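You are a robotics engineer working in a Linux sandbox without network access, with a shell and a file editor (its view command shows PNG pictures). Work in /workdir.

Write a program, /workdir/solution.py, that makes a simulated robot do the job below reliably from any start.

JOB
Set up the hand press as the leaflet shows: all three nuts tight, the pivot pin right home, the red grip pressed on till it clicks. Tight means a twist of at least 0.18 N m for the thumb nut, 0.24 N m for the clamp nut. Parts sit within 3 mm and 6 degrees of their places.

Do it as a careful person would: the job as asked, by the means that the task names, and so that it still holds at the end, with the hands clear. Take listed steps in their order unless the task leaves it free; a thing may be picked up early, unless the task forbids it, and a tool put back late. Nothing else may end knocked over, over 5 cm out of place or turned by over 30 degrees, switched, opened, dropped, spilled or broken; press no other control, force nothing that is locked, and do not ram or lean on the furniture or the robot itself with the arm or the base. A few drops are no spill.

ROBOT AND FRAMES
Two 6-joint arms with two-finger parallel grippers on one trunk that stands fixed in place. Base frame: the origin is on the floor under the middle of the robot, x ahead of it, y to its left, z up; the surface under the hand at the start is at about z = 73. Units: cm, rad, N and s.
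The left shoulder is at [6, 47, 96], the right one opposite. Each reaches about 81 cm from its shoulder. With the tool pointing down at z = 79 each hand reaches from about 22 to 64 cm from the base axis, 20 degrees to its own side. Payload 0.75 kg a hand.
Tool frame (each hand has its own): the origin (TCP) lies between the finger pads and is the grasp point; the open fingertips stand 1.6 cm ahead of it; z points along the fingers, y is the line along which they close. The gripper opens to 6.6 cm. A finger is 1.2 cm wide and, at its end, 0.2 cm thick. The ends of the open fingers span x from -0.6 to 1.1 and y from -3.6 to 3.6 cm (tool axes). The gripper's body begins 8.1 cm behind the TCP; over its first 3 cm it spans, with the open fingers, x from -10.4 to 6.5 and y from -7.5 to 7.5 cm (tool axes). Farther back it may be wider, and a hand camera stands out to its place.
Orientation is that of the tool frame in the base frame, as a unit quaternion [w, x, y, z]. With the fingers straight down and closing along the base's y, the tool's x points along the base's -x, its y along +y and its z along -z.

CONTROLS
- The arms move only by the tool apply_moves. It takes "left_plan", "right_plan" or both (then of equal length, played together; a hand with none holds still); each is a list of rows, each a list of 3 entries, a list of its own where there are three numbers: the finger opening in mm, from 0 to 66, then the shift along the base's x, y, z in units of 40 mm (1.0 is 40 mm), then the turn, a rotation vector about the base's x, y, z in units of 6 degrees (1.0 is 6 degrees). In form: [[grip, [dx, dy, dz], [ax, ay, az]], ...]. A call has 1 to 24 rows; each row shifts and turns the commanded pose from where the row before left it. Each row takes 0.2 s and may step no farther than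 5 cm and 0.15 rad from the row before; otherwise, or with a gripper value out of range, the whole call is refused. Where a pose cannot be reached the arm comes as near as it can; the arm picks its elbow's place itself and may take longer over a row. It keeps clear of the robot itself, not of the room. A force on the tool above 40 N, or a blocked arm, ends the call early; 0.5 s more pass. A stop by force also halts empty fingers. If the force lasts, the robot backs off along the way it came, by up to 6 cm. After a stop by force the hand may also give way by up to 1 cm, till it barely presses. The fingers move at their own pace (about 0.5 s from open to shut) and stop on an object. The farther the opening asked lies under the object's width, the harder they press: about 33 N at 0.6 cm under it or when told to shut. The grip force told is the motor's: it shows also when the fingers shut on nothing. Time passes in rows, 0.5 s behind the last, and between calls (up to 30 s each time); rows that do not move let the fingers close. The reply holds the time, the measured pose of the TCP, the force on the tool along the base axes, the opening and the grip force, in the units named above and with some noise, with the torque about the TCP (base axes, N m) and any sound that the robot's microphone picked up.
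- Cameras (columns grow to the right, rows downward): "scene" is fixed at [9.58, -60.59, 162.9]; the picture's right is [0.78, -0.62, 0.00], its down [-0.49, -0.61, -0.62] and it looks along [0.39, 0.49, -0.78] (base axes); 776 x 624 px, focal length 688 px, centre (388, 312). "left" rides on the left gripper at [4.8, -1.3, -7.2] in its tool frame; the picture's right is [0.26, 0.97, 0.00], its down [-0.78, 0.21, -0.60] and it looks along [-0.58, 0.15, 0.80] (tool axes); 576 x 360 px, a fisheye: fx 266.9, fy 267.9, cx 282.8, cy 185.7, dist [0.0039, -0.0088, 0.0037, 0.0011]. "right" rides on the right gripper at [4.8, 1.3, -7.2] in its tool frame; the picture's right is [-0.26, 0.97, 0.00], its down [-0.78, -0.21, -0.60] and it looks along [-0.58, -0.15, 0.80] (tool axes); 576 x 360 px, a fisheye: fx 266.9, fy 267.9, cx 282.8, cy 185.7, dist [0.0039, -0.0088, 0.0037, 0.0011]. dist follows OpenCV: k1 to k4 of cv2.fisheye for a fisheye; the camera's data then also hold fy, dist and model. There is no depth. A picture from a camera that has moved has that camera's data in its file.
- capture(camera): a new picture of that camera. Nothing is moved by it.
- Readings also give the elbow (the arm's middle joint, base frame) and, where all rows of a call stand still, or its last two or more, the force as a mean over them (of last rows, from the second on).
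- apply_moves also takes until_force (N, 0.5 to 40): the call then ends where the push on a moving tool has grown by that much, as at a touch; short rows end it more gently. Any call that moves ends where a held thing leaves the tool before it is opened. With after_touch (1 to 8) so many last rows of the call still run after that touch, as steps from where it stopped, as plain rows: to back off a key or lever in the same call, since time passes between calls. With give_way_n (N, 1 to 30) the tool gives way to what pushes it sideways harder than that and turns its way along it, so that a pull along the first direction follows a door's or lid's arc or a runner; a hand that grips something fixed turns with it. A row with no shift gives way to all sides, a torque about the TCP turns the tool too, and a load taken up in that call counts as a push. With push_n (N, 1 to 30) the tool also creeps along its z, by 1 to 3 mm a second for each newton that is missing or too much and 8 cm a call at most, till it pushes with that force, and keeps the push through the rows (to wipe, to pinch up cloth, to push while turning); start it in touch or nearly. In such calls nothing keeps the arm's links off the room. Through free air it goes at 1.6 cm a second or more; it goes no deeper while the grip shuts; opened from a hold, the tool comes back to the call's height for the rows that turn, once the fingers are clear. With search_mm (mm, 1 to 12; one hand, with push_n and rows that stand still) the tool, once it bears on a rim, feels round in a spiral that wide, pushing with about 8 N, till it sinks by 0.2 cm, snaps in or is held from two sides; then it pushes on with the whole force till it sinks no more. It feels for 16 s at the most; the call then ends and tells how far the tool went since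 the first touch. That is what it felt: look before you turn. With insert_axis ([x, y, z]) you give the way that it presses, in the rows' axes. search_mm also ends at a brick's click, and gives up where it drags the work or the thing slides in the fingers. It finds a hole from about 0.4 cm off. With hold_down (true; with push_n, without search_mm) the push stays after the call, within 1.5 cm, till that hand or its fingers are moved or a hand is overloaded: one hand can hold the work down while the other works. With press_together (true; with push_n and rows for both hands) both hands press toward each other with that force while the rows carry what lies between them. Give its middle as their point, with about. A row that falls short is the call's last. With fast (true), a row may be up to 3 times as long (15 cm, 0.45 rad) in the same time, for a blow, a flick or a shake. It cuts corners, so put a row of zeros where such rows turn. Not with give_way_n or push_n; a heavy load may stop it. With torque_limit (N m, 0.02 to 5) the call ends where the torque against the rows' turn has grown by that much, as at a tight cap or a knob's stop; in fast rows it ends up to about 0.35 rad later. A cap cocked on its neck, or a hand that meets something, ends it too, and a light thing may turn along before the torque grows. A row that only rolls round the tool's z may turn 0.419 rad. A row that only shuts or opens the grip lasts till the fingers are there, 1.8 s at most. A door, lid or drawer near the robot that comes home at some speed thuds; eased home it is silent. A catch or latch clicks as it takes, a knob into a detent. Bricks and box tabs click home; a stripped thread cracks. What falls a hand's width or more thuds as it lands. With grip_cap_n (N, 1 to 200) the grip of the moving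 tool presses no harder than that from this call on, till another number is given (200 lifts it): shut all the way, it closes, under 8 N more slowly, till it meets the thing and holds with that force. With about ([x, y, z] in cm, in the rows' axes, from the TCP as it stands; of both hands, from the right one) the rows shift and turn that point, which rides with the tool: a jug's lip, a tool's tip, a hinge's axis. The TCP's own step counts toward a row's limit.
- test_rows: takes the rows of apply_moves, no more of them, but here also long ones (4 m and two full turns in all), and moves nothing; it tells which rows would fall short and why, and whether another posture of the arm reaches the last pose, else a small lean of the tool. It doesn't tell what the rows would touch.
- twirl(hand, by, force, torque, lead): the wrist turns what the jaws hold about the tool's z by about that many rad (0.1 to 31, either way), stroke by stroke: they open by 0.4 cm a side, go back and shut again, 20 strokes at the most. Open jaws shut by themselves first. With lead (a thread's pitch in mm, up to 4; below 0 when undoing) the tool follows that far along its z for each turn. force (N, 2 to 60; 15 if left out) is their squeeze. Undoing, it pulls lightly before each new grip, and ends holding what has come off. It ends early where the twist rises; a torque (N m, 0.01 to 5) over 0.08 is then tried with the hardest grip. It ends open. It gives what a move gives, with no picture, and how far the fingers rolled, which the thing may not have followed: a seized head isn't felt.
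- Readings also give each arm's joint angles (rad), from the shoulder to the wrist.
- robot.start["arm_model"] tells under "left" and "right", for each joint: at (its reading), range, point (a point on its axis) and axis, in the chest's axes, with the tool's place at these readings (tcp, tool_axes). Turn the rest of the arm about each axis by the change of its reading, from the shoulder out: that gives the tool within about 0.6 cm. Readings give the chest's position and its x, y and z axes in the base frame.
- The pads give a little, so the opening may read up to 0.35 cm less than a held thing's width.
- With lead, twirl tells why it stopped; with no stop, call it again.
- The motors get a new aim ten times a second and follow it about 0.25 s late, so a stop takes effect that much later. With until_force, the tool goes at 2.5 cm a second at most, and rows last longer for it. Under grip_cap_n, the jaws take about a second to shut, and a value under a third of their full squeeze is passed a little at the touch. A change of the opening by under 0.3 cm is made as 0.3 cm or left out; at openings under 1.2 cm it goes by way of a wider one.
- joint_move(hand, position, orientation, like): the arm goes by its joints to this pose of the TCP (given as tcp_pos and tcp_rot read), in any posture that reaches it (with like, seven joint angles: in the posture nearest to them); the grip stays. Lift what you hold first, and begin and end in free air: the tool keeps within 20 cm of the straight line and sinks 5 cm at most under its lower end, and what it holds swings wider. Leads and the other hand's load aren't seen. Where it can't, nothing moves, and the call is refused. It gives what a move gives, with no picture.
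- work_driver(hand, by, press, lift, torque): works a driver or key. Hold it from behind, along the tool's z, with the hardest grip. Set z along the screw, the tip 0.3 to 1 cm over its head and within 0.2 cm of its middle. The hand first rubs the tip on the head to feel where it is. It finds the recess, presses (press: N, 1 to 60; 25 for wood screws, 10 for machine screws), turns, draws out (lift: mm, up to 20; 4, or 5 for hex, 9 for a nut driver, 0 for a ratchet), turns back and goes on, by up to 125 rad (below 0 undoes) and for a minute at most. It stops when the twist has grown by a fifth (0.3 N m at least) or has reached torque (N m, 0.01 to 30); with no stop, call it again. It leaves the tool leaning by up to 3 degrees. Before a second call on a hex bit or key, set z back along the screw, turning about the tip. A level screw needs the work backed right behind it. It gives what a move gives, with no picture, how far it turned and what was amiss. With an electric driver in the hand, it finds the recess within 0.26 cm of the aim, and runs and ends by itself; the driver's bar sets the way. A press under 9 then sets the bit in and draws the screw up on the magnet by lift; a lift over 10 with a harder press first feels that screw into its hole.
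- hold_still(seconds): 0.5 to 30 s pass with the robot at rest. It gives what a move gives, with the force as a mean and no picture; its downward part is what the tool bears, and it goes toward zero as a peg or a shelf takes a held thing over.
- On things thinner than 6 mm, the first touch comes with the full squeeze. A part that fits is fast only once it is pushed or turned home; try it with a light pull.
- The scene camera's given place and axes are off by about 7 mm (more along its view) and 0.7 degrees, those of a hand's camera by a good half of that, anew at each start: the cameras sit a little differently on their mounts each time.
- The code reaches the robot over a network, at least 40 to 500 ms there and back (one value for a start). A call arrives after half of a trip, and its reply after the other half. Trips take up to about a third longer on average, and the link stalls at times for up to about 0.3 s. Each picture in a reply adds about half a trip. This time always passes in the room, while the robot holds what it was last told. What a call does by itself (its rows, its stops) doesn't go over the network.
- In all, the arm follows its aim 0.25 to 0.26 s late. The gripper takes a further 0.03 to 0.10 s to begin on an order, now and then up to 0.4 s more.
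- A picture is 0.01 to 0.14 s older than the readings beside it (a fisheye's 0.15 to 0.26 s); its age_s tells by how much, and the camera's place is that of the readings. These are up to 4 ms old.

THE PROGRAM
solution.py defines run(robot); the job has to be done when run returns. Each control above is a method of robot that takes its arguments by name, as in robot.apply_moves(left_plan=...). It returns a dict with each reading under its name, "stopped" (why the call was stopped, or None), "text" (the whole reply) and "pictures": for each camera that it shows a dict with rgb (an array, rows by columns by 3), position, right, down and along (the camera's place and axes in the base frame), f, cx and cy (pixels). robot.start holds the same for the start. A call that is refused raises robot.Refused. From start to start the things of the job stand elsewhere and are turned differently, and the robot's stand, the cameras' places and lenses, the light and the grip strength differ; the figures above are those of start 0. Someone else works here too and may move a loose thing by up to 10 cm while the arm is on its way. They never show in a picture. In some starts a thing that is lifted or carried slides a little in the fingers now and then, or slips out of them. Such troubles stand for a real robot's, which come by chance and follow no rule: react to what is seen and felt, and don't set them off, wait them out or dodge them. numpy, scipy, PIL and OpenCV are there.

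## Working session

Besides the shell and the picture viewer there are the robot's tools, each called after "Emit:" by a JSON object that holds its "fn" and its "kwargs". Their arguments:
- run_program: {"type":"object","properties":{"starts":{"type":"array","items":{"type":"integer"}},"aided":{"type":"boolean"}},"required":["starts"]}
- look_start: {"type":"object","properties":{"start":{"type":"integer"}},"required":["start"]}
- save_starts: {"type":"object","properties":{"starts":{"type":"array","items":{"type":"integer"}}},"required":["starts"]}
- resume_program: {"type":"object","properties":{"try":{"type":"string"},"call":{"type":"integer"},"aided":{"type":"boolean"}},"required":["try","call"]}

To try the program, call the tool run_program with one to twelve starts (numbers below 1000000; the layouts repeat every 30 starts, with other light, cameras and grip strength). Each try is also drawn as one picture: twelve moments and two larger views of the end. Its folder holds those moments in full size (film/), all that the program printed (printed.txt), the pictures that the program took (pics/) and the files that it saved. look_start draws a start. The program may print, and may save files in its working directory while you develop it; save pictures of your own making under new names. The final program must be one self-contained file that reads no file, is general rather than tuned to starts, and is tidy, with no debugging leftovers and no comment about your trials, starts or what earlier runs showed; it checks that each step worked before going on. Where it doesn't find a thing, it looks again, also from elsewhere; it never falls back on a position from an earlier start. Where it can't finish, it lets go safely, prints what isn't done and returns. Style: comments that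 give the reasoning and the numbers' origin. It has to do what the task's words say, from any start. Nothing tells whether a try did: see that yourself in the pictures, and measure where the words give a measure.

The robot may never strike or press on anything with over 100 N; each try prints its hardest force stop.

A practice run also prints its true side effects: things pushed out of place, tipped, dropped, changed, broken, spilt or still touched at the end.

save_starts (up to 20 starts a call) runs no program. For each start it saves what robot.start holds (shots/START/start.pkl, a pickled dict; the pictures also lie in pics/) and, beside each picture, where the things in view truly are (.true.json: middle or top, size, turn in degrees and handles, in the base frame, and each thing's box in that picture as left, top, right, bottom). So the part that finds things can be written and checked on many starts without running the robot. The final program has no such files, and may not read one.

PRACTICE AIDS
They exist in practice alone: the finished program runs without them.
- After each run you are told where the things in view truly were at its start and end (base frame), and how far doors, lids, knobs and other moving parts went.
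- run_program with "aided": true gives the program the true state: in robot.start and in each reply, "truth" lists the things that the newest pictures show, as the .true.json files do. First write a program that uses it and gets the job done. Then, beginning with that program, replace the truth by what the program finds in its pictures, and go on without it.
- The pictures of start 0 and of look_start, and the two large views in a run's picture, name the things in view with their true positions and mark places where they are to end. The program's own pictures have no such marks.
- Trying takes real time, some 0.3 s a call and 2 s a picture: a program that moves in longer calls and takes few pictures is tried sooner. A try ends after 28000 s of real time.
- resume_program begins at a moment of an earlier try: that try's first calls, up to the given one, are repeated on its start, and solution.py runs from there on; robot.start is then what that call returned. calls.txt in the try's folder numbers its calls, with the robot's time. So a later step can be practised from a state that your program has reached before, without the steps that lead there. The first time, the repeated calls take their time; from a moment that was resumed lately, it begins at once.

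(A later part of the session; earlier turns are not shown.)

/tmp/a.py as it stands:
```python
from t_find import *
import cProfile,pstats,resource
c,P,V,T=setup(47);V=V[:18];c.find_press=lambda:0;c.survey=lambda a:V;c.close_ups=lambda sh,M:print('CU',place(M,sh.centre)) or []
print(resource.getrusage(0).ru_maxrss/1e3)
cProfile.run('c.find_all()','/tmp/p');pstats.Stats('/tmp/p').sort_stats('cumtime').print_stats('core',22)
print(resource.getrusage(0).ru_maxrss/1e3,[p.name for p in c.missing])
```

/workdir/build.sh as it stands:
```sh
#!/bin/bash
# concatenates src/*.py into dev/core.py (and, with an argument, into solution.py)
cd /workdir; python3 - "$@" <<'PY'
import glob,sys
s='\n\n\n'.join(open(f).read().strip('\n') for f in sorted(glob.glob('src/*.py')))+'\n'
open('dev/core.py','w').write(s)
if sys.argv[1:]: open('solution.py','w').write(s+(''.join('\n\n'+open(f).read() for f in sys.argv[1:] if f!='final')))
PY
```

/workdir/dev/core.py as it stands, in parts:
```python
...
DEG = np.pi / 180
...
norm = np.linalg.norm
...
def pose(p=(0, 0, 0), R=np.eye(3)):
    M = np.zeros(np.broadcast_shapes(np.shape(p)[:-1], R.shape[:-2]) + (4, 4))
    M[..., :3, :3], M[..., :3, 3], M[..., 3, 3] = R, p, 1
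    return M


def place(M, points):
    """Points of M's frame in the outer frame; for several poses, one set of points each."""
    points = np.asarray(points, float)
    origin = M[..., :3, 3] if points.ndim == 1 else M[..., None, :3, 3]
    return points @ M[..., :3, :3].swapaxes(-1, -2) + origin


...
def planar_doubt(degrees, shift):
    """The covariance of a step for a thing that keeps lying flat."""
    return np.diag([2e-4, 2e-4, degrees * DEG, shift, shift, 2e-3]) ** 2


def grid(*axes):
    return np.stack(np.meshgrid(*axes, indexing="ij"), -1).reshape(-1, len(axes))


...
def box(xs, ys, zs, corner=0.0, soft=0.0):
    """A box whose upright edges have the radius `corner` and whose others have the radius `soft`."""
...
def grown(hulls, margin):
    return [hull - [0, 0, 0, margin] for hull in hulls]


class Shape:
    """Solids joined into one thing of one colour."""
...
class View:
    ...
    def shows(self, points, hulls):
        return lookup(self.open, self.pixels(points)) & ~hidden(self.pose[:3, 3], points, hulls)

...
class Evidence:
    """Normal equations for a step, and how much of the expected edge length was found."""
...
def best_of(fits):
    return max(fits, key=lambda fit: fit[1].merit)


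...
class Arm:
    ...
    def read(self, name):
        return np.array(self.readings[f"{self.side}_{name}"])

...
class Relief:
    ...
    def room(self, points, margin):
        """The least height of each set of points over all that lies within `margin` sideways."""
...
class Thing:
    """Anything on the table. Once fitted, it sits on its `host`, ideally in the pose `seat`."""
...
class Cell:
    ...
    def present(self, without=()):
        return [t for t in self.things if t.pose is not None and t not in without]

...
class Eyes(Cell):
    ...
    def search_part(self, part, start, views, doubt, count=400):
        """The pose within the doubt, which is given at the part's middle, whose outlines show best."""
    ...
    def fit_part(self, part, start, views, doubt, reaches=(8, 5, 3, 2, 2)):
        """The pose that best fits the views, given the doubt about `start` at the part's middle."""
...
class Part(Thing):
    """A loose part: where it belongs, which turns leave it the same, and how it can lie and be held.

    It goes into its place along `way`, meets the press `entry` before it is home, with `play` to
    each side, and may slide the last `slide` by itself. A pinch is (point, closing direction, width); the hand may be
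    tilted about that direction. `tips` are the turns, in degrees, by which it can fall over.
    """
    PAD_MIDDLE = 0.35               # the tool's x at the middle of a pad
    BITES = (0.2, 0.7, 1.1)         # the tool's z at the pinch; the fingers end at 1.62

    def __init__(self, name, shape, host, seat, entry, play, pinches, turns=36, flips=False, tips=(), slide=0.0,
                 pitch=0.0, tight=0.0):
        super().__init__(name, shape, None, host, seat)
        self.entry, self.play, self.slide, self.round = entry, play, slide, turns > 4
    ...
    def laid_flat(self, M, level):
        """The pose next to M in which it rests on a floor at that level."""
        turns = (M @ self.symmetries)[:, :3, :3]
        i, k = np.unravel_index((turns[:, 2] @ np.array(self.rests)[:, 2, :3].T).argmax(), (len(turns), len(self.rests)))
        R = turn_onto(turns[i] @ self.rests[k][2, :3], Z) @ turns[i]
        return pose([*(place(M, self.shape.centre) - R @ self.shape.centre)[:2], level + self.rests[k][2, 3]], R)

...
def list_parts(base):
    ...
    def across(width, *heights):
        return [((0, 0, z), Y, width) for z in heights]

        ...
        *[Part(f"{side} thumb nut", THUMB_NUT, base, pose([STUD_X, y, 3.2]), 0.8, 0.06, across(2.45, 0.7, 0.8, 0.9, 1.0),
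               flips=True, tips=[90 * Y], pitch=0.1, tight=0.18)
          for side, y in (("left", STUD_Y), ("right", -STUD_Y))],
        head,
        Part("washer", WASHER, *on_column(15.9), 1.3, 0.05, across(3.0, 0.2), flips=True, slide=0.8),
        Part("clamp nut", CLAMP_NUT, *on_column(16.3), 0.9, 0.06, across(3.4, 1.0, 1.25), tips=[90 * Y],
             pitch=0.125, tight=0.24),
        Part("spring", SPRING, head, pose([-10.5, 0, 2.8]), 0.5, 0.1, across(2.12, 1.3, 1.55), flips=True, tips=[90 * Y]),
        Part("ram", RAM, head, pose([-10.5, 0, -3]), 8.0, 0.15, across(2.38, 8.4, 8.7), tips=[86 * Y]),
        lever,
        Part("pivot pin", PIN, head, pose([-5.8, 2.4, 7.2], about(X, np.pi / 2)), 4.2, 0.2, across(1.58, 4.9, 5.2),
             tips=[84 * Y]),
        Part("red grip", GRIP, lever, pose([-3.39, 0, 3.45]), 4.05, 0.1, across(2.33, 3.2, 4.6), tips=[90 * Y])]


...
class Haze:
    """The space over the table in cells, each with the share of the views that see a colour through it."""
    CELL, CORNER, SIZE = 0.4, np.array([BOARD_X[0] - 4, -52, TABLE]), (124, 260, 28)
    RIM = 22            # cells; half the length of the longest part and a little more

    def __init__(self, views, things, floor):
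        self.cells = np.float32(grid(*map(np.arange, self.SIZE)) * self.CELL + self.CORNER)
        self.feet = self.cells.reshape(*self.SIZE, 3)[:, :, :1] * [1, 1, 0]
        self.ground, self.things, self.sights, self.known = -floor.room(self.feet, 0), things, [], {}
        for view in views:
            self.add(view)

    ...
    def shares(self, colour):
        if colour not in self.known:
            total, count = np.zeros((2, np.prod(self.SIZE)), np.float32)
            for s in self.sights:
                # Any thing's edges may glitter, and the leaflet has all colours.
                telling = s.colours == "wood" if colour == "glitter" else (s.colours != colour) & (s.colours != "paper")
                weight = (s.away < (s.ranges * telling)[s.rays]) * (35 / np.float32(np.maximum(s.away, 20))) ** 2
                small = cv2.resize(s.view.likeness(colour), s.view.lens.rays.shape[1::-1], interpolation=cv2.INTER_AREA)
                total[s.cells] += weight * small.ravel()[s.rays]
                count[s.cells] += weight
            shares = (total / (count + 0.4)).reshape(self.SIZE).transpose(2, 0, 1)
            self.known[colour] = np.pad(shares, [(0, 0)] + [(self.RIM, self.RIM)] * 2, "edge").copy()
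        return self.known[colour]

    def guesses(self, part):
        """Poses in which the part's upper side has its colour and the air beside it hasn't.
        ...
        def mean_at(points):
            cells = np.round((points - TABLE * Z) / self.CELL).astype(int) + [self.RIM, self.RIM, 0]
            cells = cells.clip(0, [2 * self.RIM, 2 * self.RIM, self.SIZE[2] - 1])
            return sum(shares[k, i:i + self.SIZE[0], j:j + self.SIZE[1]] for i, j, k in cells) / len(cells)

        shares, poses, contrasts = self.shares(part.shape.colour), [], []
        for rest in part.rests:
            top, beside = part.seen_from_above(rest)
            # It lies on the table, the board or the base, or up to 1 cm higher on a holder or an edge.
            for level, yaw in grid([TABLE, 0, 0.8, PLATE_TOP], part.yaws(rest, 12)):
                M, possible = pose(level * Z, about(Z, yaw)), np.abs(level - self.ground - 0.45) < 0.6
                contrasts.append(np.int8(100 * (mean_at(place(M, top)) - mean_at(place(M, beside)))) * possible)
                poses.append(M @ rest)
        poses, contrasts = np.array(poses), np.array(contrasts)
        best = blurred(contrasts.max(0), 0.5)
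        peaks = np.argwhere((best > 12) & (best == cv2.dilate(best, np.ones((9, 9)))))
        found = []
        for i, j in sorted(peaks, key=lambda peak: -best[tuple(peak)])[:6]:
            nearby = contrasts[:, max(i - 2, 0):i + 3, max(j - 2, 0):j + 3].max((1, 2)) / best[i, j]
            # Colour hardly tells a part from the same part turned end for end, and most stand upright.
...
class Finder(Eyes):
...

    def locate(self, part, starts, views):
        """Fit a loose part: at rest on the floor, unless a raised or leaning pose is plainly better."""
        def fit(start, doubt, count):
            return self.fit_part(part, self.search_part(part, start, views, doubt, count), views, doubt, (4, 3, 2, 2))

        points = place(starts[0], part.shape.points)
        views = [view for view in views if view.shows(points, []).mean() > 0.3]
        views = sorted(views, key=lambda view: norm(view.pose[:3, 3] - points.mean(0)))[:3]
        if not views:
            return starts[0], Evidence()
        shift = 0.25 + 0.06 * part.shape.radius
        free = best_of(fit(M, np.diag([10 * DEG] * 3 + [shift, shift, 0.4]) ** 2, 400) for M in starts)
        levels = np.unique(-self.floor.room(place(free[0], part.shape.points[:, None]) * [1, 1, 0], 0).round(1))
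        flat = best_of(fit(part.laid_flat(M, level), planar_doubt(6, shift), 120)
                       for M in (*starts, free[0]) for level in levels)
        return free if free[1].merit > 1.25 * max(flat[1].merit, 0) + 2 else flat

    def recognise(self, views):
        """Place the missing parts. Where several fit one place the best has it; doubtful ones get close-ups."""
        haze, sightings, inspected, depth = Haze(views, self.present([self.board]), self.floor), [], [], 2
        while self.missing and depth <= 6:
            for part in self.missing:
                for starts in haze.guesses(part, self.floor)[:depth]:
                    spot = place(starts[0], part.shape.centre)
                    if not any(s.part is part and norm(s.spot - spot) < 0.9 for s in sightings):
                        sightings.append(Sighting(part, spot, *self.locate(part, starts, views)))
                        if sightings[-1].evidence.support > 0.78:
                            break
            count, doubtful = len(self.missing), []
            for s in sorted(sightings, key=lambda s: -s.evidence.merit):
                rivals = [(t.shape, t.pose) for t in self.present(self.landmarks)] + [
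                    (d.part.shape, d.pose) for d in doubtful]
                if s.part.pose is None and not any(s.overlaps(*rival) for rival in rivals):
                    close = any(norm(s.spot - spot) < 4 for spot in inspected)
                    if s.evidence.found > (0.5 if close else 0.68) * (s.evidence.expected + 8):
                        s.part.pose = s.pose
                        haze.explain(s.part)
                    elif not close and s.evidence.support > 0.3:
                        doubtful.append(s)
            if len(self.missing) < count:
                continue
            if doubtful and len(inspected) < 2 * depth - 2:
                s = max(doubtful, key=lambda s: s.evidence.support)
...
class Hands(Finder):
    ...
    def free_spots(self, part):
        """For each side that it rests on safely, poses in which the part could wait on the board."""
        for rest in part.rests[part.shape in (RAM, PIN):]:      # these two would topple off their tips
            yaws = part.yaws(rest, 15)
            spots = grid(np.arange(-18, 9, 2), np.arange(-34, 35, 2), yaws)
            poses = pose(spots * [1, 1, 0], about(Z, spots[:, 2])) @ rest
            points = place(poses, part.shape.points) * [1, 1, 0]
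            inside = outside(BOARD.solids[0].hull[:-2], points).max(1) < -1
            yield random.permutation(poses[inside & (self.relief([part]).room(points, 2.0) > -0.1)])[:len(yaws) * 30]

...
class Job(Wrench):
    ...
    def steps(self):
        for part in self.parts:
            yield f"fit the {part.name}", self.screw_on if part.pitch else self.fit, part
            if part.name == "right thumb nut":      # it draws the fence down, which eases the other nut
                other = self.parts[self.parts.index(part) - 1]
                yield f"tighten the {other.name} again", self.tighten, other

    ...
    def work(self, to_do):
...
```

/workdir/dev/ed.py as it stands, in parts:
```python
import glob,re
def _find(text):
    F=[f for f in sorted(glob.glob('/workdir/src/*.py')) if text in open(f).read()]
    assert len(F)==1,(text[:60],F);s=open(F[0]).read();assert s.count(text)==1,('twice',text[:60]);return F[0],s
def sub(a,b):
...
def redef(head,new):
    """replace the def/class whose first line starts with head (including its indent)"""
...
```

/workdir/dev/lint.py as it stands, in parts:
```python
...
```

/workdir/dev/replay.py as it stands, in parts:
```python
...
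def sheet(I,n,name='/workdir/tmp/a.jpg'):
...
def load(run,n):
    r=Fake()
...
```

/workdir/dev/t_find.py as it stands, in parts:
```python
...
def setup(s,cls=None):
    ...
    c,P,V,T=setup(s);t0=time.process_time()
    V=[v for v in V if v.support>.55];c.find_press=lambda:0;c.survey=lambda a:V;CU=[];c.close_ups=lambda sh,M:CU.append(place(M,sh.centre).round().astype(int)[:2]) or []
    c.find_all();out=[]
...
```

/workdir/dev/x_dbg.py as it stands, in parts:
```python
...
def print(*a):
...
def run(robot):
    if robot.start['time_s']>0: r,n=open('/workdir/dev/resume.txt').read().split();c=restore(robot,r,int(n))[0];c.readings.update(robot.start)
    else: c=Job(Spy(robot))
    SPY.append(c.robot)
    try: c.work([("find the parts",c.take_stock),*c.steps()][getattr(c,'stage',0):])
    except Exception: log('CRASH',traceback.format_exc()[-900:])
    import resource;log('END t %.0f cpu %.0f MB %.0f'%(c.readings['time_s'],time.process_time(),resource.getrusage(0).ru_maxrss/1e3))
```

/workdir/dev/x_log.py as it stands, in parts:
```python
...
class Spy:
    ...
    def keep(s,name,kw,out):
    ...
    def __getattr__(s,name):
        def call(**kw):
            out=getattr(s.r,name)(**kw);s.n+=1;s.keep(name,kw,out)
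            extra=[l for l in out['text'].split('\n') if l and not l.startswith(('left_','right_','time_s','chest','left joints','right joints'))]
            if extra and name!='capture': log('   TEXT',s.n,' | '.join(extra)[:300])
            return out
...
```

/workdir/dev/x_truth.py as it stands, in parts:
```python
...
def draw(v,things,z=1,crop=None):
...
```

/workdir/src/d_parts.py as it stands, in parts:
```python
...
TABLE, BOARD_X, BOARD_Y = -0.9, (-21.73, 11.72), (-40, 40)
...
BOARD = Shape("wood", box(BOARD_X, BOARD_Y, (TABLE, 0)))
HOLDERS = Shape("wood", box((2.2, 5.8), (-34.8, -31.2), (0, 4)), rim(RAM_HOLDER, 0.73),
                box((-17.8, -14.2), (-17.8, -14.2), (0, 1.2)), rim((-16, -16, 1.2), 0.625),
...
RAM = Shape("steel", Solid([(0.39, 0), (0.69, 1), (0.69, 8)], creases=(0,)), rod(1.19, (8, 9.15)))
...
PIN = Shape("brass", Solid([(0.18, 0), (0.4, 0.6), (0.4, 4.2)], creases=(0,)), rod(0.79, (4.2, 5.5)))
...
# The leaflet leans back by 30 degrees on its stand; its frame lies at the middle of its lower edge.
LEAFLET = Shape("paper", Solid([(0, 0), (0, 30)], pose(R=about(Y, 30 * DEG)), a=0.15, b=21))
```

```bash
cd /workdir; cat > /tmp/e.py <<'E'
from ed import *
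sub("haze.guesses(part, self.floor)","haze.guesses(part)")
redef('    def locate(self','''
    def locate(self, part, starts, views):
        """Fit a loose part: at rest on the floor, unless a raised or a leaning pose is plainly better."""
        def fit(start, doubt, count):
            return self.fit_part(part, self.search_part(part, start, views, doubt, count), views, doubt, (4, 3, 2, 2))

        points, floor, hulls = place(starts[0], part.shape.points), self.floor, grown(self.hulls([part]), -0.3)
        views = [view for view in views if view.shows(points, hulls).mean() > 0.3]
        views = sorted(views, key=lambda view: norm(view.pose[:3, 3] - points.mean(0)))[:3]
        if not views:
            return starts[0], Evidence()
        shift = 0.25 + 0.06 * part.shape.radius
        free = best_of(fit(M, np.diag([10 * DEG] * 3 + [shift, shift, 0.4]) ** 2, 400) for M in starts)
        levels = np.unique(-floor.room(place(free[0], part.shape.points[:, None]) * [1, 1, 0], 0).round(1))[:2]
        best = best_of(fit(part.laid_flat(M, level), planar_doubt(6, shift), 120)
                       for M in (*starts, free[0]) for level in levels)
        if free[1].merit > best[1].merit:
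            raised = part.laid_flat(free[0], 0)
            raised[2, 3] += place(free[0] - raised, part.shape.centre)[2]
            for other in (fit(raised, planar_doubt(3, 0.2) + np.diag([0] * 5 + [0.04]), 120), free):
                best = other if other[1].merit > 1.15 * max(best[1].merit, 0) + 2 else best
        # It neither sinks into the floor nor floats higher than the holders would bear it.
        return best if -0.4 < floor.room(place(best[0], part.shape.points), 0) < 1.1 else (best[0], Evidence())
''')
sub("(0.5 if close else 0.68)","(0.53 if close else 0.68)")
sub("""across(1.58, 4.9, 5.2),
             tips=[84 * Y]),""","""across(1.58, 4.9, 5.2),
             tips=[84 * Y, 90 * Y]),""")
E
./py /tmp/e.py; ./build.sh; ./py /tmp/a.py | cut -c1-110 | grep -v '^$'
```

```text
133.456
CU [  0.61 -32.58   4.57]
Thu Dec 24 17:01:13 2026    /tmp/p
         3246502 function calls (3244363 primitive calls) in 41.559 seconds
   Ordered by: cumulative time
   List reduced from 362 to 221 due to restriction <'core'>
   List reduced from 221 to 22 due to restriction <22>
   ncalls  tottime  percall  cumtime  percall filename:lineno(function)
        1    0.008    0.008   41.559   41.559 /workdir/dev/core.py:1475(find_all)
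        1    0.002    0.002   34.343   34.343 /workdir/dev/core.py:1442(recognise)
       23    0.003    0.000   24.097    1.048 /workdir/dev/core.py:1419(locate)
      163    0.003    0.000   23.224    0.142 /workdir/dev/core.py:1421(fit)
       47    0.000    0.000   22.568    0.480 /workdir/dev/core.py:515(best_of)
      165    0.232    0.001   22.269    0.135 /workdir/dev/core.py:519(evolve)
     2661    4.178    0.002   21.086    0.008 /workdir/dev/core.py:424(rate)
      163    0.001    0.000   16.091    0.099 /workdir/dev/core.py:1060(search_part)
      815    0.014    0.000   15.460    0.019 /workdir/dev/core.py:1065(rate)
     3260    0.041    0.000   15.425    0.005 /workdir/dev/core.py:1066(<genexpr>)
       75    0.001    0.000   12.721    0.170 /workdir/dev/core.py:1430(<genexpr>)
      118    0.001    0.000    8.990    0.076 /workdir/dev/core.py:1432(<genexpr>)
       17    0.389    0.023    8.475    0.499 /workdir/dev/core.py:1329(guesses)
      165    0.023    0.000    7.985    0.048 /workdir/dev/core.py:1087(fit_part)
     2798    0.021    0.000    7.563    0.003 /workdir/dev/core.py:1093(<genexpr>)
     2136    0.237    0.000    7.445    0.003 /workdir/dev/core.py:476(evidence)
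        1    0.000    0.000    7.057    7.057 /workdir/dev/core.py:1411(locate_large)
       12    0.000    0.000    6.191    0.516 /workdir/dev/core.py:1412(rate)
      228    0.005    0.000    6.189    0.027 /workdir/dev/core.py:1413(<genexpr>)
     4797    0.832    0.000    5.006    0.001 /workdir/dev/core.py:419(trace)
     5632    0.165    0.000    4.909    0.001 /workdir/dev/core.py:1334(mean_at)
     2136    0.360    0.000    4.414    0.002 /workdir/dev/core.py:443(edges)
316.164 []
```

```bash
cd /workdir; sed -i 's/V=\[v for v in V if v.support>.55\];/V=[v for v in V if v.support>.55][:18];/' dev/t_find.py; (./py t_find.py 31 35 36 37 40 41 > /tmp/o1 & ./py t_find.py 43 48 51 52 55 58 47 > /tmp/o2; wait; cat /tmp/o1 /tmp/o2)
```

```text
31 cpu 51.3 2
35 cpu 58.3 6 | die MISSING 
36 cpu 42.3 3 | pivot pin d1.2 [-15.3 -28.7   0.6] tilt 84 
37 cpu 74.9 7 | fence d1.2 [-22.7 -16.4   0.3] tilt 15  | spring d37.8 [-23.4 -12.2   0.3] tilt 99 
40 cpu 37.0 3 | spring d-1.0 [  1.5 -12.2   1.1] tilt 0 
41 cpu 36.5 2 | ram MISSING 
43 cpu 45.2 5 | ram MISSING 
48 cpu 52.0 6 | ram MISSING 
51 cpu 53.2 4 | clamp nut d68.4 [-25.8 -45.2   1.9] tilt 65 
52 cpu 37.8 1 | spring d-1.0 [  4.2 -36.8   1.1] tilt 0 
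55 cpu 50.2 4 | die d1.0 [-22.4 -27.4   1.3] tilt 0  | spring d-1.0 [11.7 -1.3  1.1] tilt 0  | pivot pin MISSING 
58 cpu 34.9 3 | pivot pin d0.9 [-15.6 -28.9   0.8] tilt 90 
47 cpu 35.7 1
```

```bash
cd /workdir; cat > dev/t_one.py <<'E'
from t_find import *
I=[]
for a in sys.argv[1:]:
    s,name=a.split(':');s=int(s);c,P,V,T=setup(s);V=[v for v in V if v.support>.55][:18]
    F=pickle.load(open(f'/workdir/tmp/f{s}.pkl','rb'));p=[p for p in c.parts if name in p.name][0]
    for t in c.things: t.pose=F[t.name]
    p.pose=None;t=T[p.name][0];print(a,t['p'],t['tilt'],t['yaw'])
    h=Haze(V,c.present([c.board]),c.floor);best=None
    for st in h.guesses(p)[:4]:
        d=norm(place(st[0],p.shape.centre)-t['p'])
        M,e=c.locate(p,st,V);print('  ',[(place(m,p.shape.centre).round(1).tolist(),m[:3,2].round(1).tolist()) for m in st] if d<5 else d.round(),'->',place(M,p.shape.centre),M[:3,2],'%.2f of %.0f'%(e.support,e.expected))
        if d<5 and best is None: best=M
    p.pose=best;W=sorted([v for v in V if v.shows(t['p'][None],[])[0]],key=lambda v:norm(v.pose[:3,3]-t['p']))
    I+=[draw(v,[p],3,(t['p'],320)) for v in (W*4)[:4]]
sheet(I,4)
E
./py t_one.py 36:pin 58:pin 41:ram 43:ram 48:ram 2>&1 | sed 's/ -0.0/ 0/g'
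```

```text
36:pin [-16.  -28.6   1.6] 90 -37.0
   [([-18.5, -30.4, 3.6], [0.0, 0.0, 1.0])] -> [-17.72 -29.19   3.93] [-0.58 -0.81  0.1 ] 0.00 of 0
   [([-16.1, -28.8, 1.6], [0.1, 1.0, 0.0]), ([-16.1, -28.8, 1.6], [-0.1, -1.0, 0.0]), ([-16.1, -28.8, 0.8], [0.7, -0.7, 0.0])] -> [-16.02 -28.69   1.72] [-0.08 -0.99  0.1 ] 0.00 of 0
   [([-14.1, -30.0, 0.8], [-0.9, -0.4, 0.0]), ([-14.1, -30.0, 0.8], [0.9, 0.4, 0.0]), ([-14.1, -30.0, 0.8], [-0.3, -1.0, 0.0])] -> [-15.27 -28.67   0.63] [-0.07 -0.99  0.1 ] 0.70 of 25
58:pin [-16.  -28.6   1.6] 90 -42.0
   [([-16.1, -28.4, 1.6], [0.1, 1.0, 0.0]), ([-16.1, -28.4, 1.6], [-0.1, -1.0, 0.0]), ([-16.1, -28.4, 2.8], [0.0, 0.0, 1.0])] -> [-15.94 -28.65   1.52] [ 0.03 -0.99 -0.12] 0.71 of 35
41:ram [  7.1 -36.8   4.6] 0 -118.0
   16.0 -> [  9.53 -20.78   4.58] [0. 0. 1.] 0.26 of 133
   67.0 -> [-19.04  25.11   5.49] [ 0.34 -0.1   0.93] 0.32 of 135
   37.0 -> [-25.9  -18.89   3.68] [-0.  0.  1.] 0.20 of 97
   55.0 -> [-26.     7.27   3.68] [-0.  0.  1.] 0.23 of 63
43:ram [ 16.2 -36.4   1. ] 71 72.0
   93.0 -> [-26.22  46.64   0.05] [0.   1.   0.07] 0.37 of 104
   35.0 -> [24.28 -3.89 -0.3 ] [-0.99 -0.14 06] 0.00 of 0
   96.0 -> [-26.26  49.49   0.04] [-0.    1.    0.07] 0.37 of 80
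   43.0 -> [-25.71 -45.07   3.68] [-0.  0.  1.] 0.21 of 62
48:ram [ 16.2 -38.5   1.2] 68 -105.0
   85.0 -> [-23.15  36.43   4.58] [-0. -0.  1.] 0.29 of 24
   44.0 -> [-25.67 -26.02   3.67] [-0. -0.  1.] 0.16 of 39
   [([15.1, -38.8, 0.0], [1.0, -0.2, 0.1]), ([15.1, -38.8, 0.0], [-1.0, 0.2, 0.1])] -> [ 16.33 -38.85   1.25] [ 0.94 07  0.32] 0.47 of 60
   90.0 -> [-26.25  40.83   0.05] [ 0.02 -1.    0.07] 0.37 of 38
```

View /workdir/tmp/a.jpg

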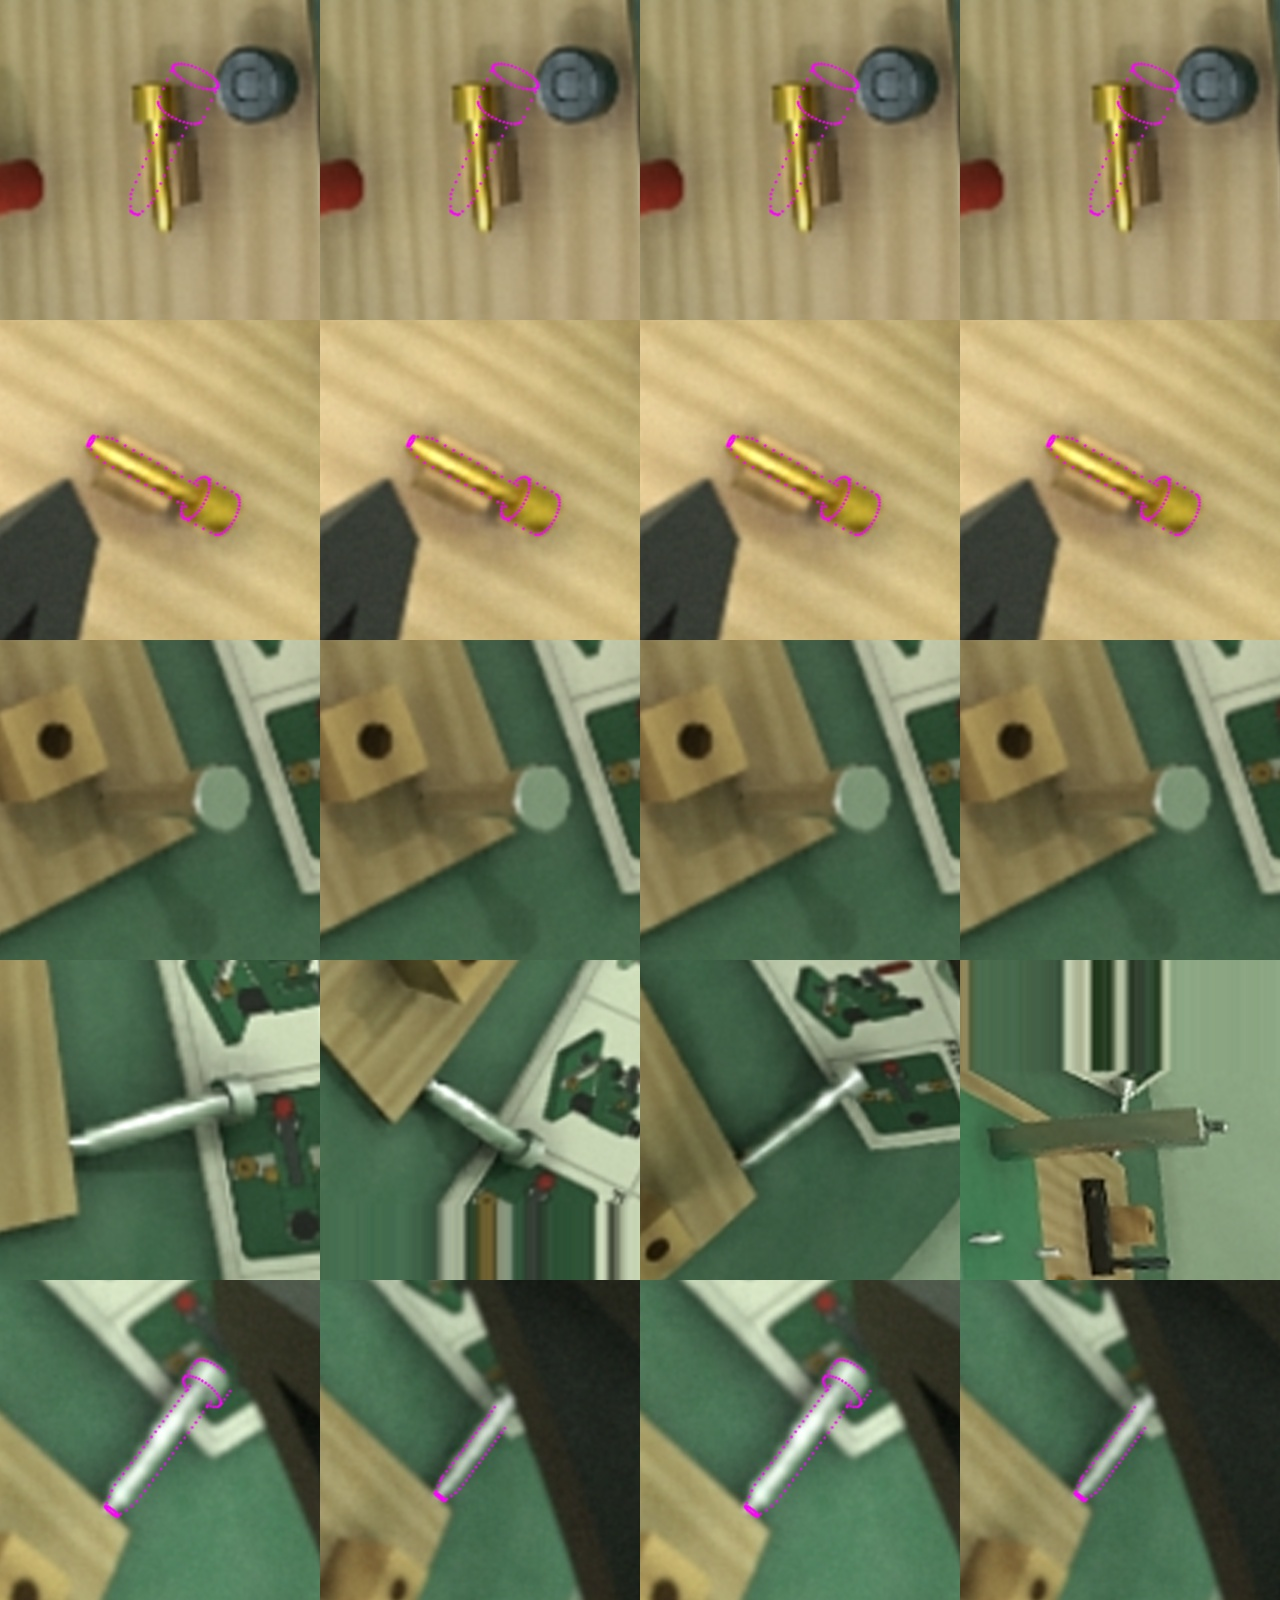

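```bash
cd /workdir; cat > /tmp/e.py <<'E'
from ed import *
sub("shares = (total / (count + 0.4)).reshape","shares = np.int16(100 * total / (count + 0.4)).reshape")
sub("for i, j, k in cells) / len(cells)","for i, j, k in cells) // len(cells)")
sub("np.int8(100 * (mean_at(place(M, top)) - mean_at(place(M, beside))))","np.int8(mean_at(place(M, top)) - mean_at(place(M, beside)))")
sub('''        self.cells = np.float32(grid(*map(np.arange, self.SIZE)) * self.CELL + self.CORNER)
''','''        self.cells = grid(*[np.float32(start + self.CELL * np.arange(n)) for start, n in zip(self.CORNER, self.SIZE)])
''')
sub("self.ground, self.things, self.sights, self.known = -floor.room(self.feet, 0), things, [], {}",
"""self.things = [*things, Thing("drop", DROP, np.eye(4))]
        self.ground, self.sights, self.known = -floor.room(self.feet, 0), [], {}""")
sub('each with the share of the views that see','each with the percentage of the views that see')
sub('''HOLDERS = Shape(''','''DROP = Shape("motley", box((-70, BOARD_X[0] - 3.5), (-70, 70), (TABLE - 1, TABLE)))     # where the table has ended
HOLDERS = Shape(''')
sub('LEAFLET = Shape("paper"','LEAFLET = Shape("motley"')
sub('''                # Any thing's edges may glitter, and the leaflet has all colours.
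''','''                # Any thing's edges may glitter.
''')
sub('(s.colours != "paper")','(s.colours != "motley")')
sub("tips=[86 * Y])","tips=[86 * Y, 70 * Y])")
sub("for rest in part.rests[part.shape in (RAM, PIN):]:      # these two would topple off their tips","for rest in part.rests[1:2] if part.shape in (RAM, PIN) else part.rests:    # these would topple off their tips")
sub("by which it can fall over.","by which it can fall over or lean.")
E
./py /tmp/e.py; cat >> dev/x_dbg.py <<'E'
E
python3 - <<'E'
s=open('/workdir/dev/x_dbg.py').read()
s=s.replace("""    try: c.work([("find the parts",c.take_stock),*c.steps()][getattr(c,'stage',0):])""","""    exec(open('/workdir/dev/mode.py').read(),globals())
    try: c.work(choose(c,[("find the parts",c.take_stock),*c.steps()])[getattr(c,'stage',0):])""")
open('/workdir/dev/x_dbg.py','w').write(s)
s=open('/workdir/dev/x_log.py').read()
s=s.replace("s.n+=1;s.keep(name,kw,out)","s.n+=1;s.keep(name,kw,out)\n            if time.time()-T0>60*WALL: raise RuntimeError('wall limit')")
s=s.replace("K6=","T0=time.time();WALL=100\nK6=",1)
open('/workdir/dev/x_log.py','w').write(s)
E
cat > dev/mode.py <<'E'
WALL=25;Job.TRIES=1;Job.let_go=Job.stand_clear
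def choose(c,S): return S[:1]
E
./dbg; ./py lint.py; (./py t_find.py 43 & ./py t_find.py 48; wait)
```

```text
unused from_truth
unused st
unused persistent_id
unused persistent_load
undefined choose 2142
43 cpu 41.4 1 | ram d0.3 [ 16.4 -36.4   0.8] tilt 70 
48 cpu 51.2 4 | ram MISSING  | pivot pin MISSING 
```

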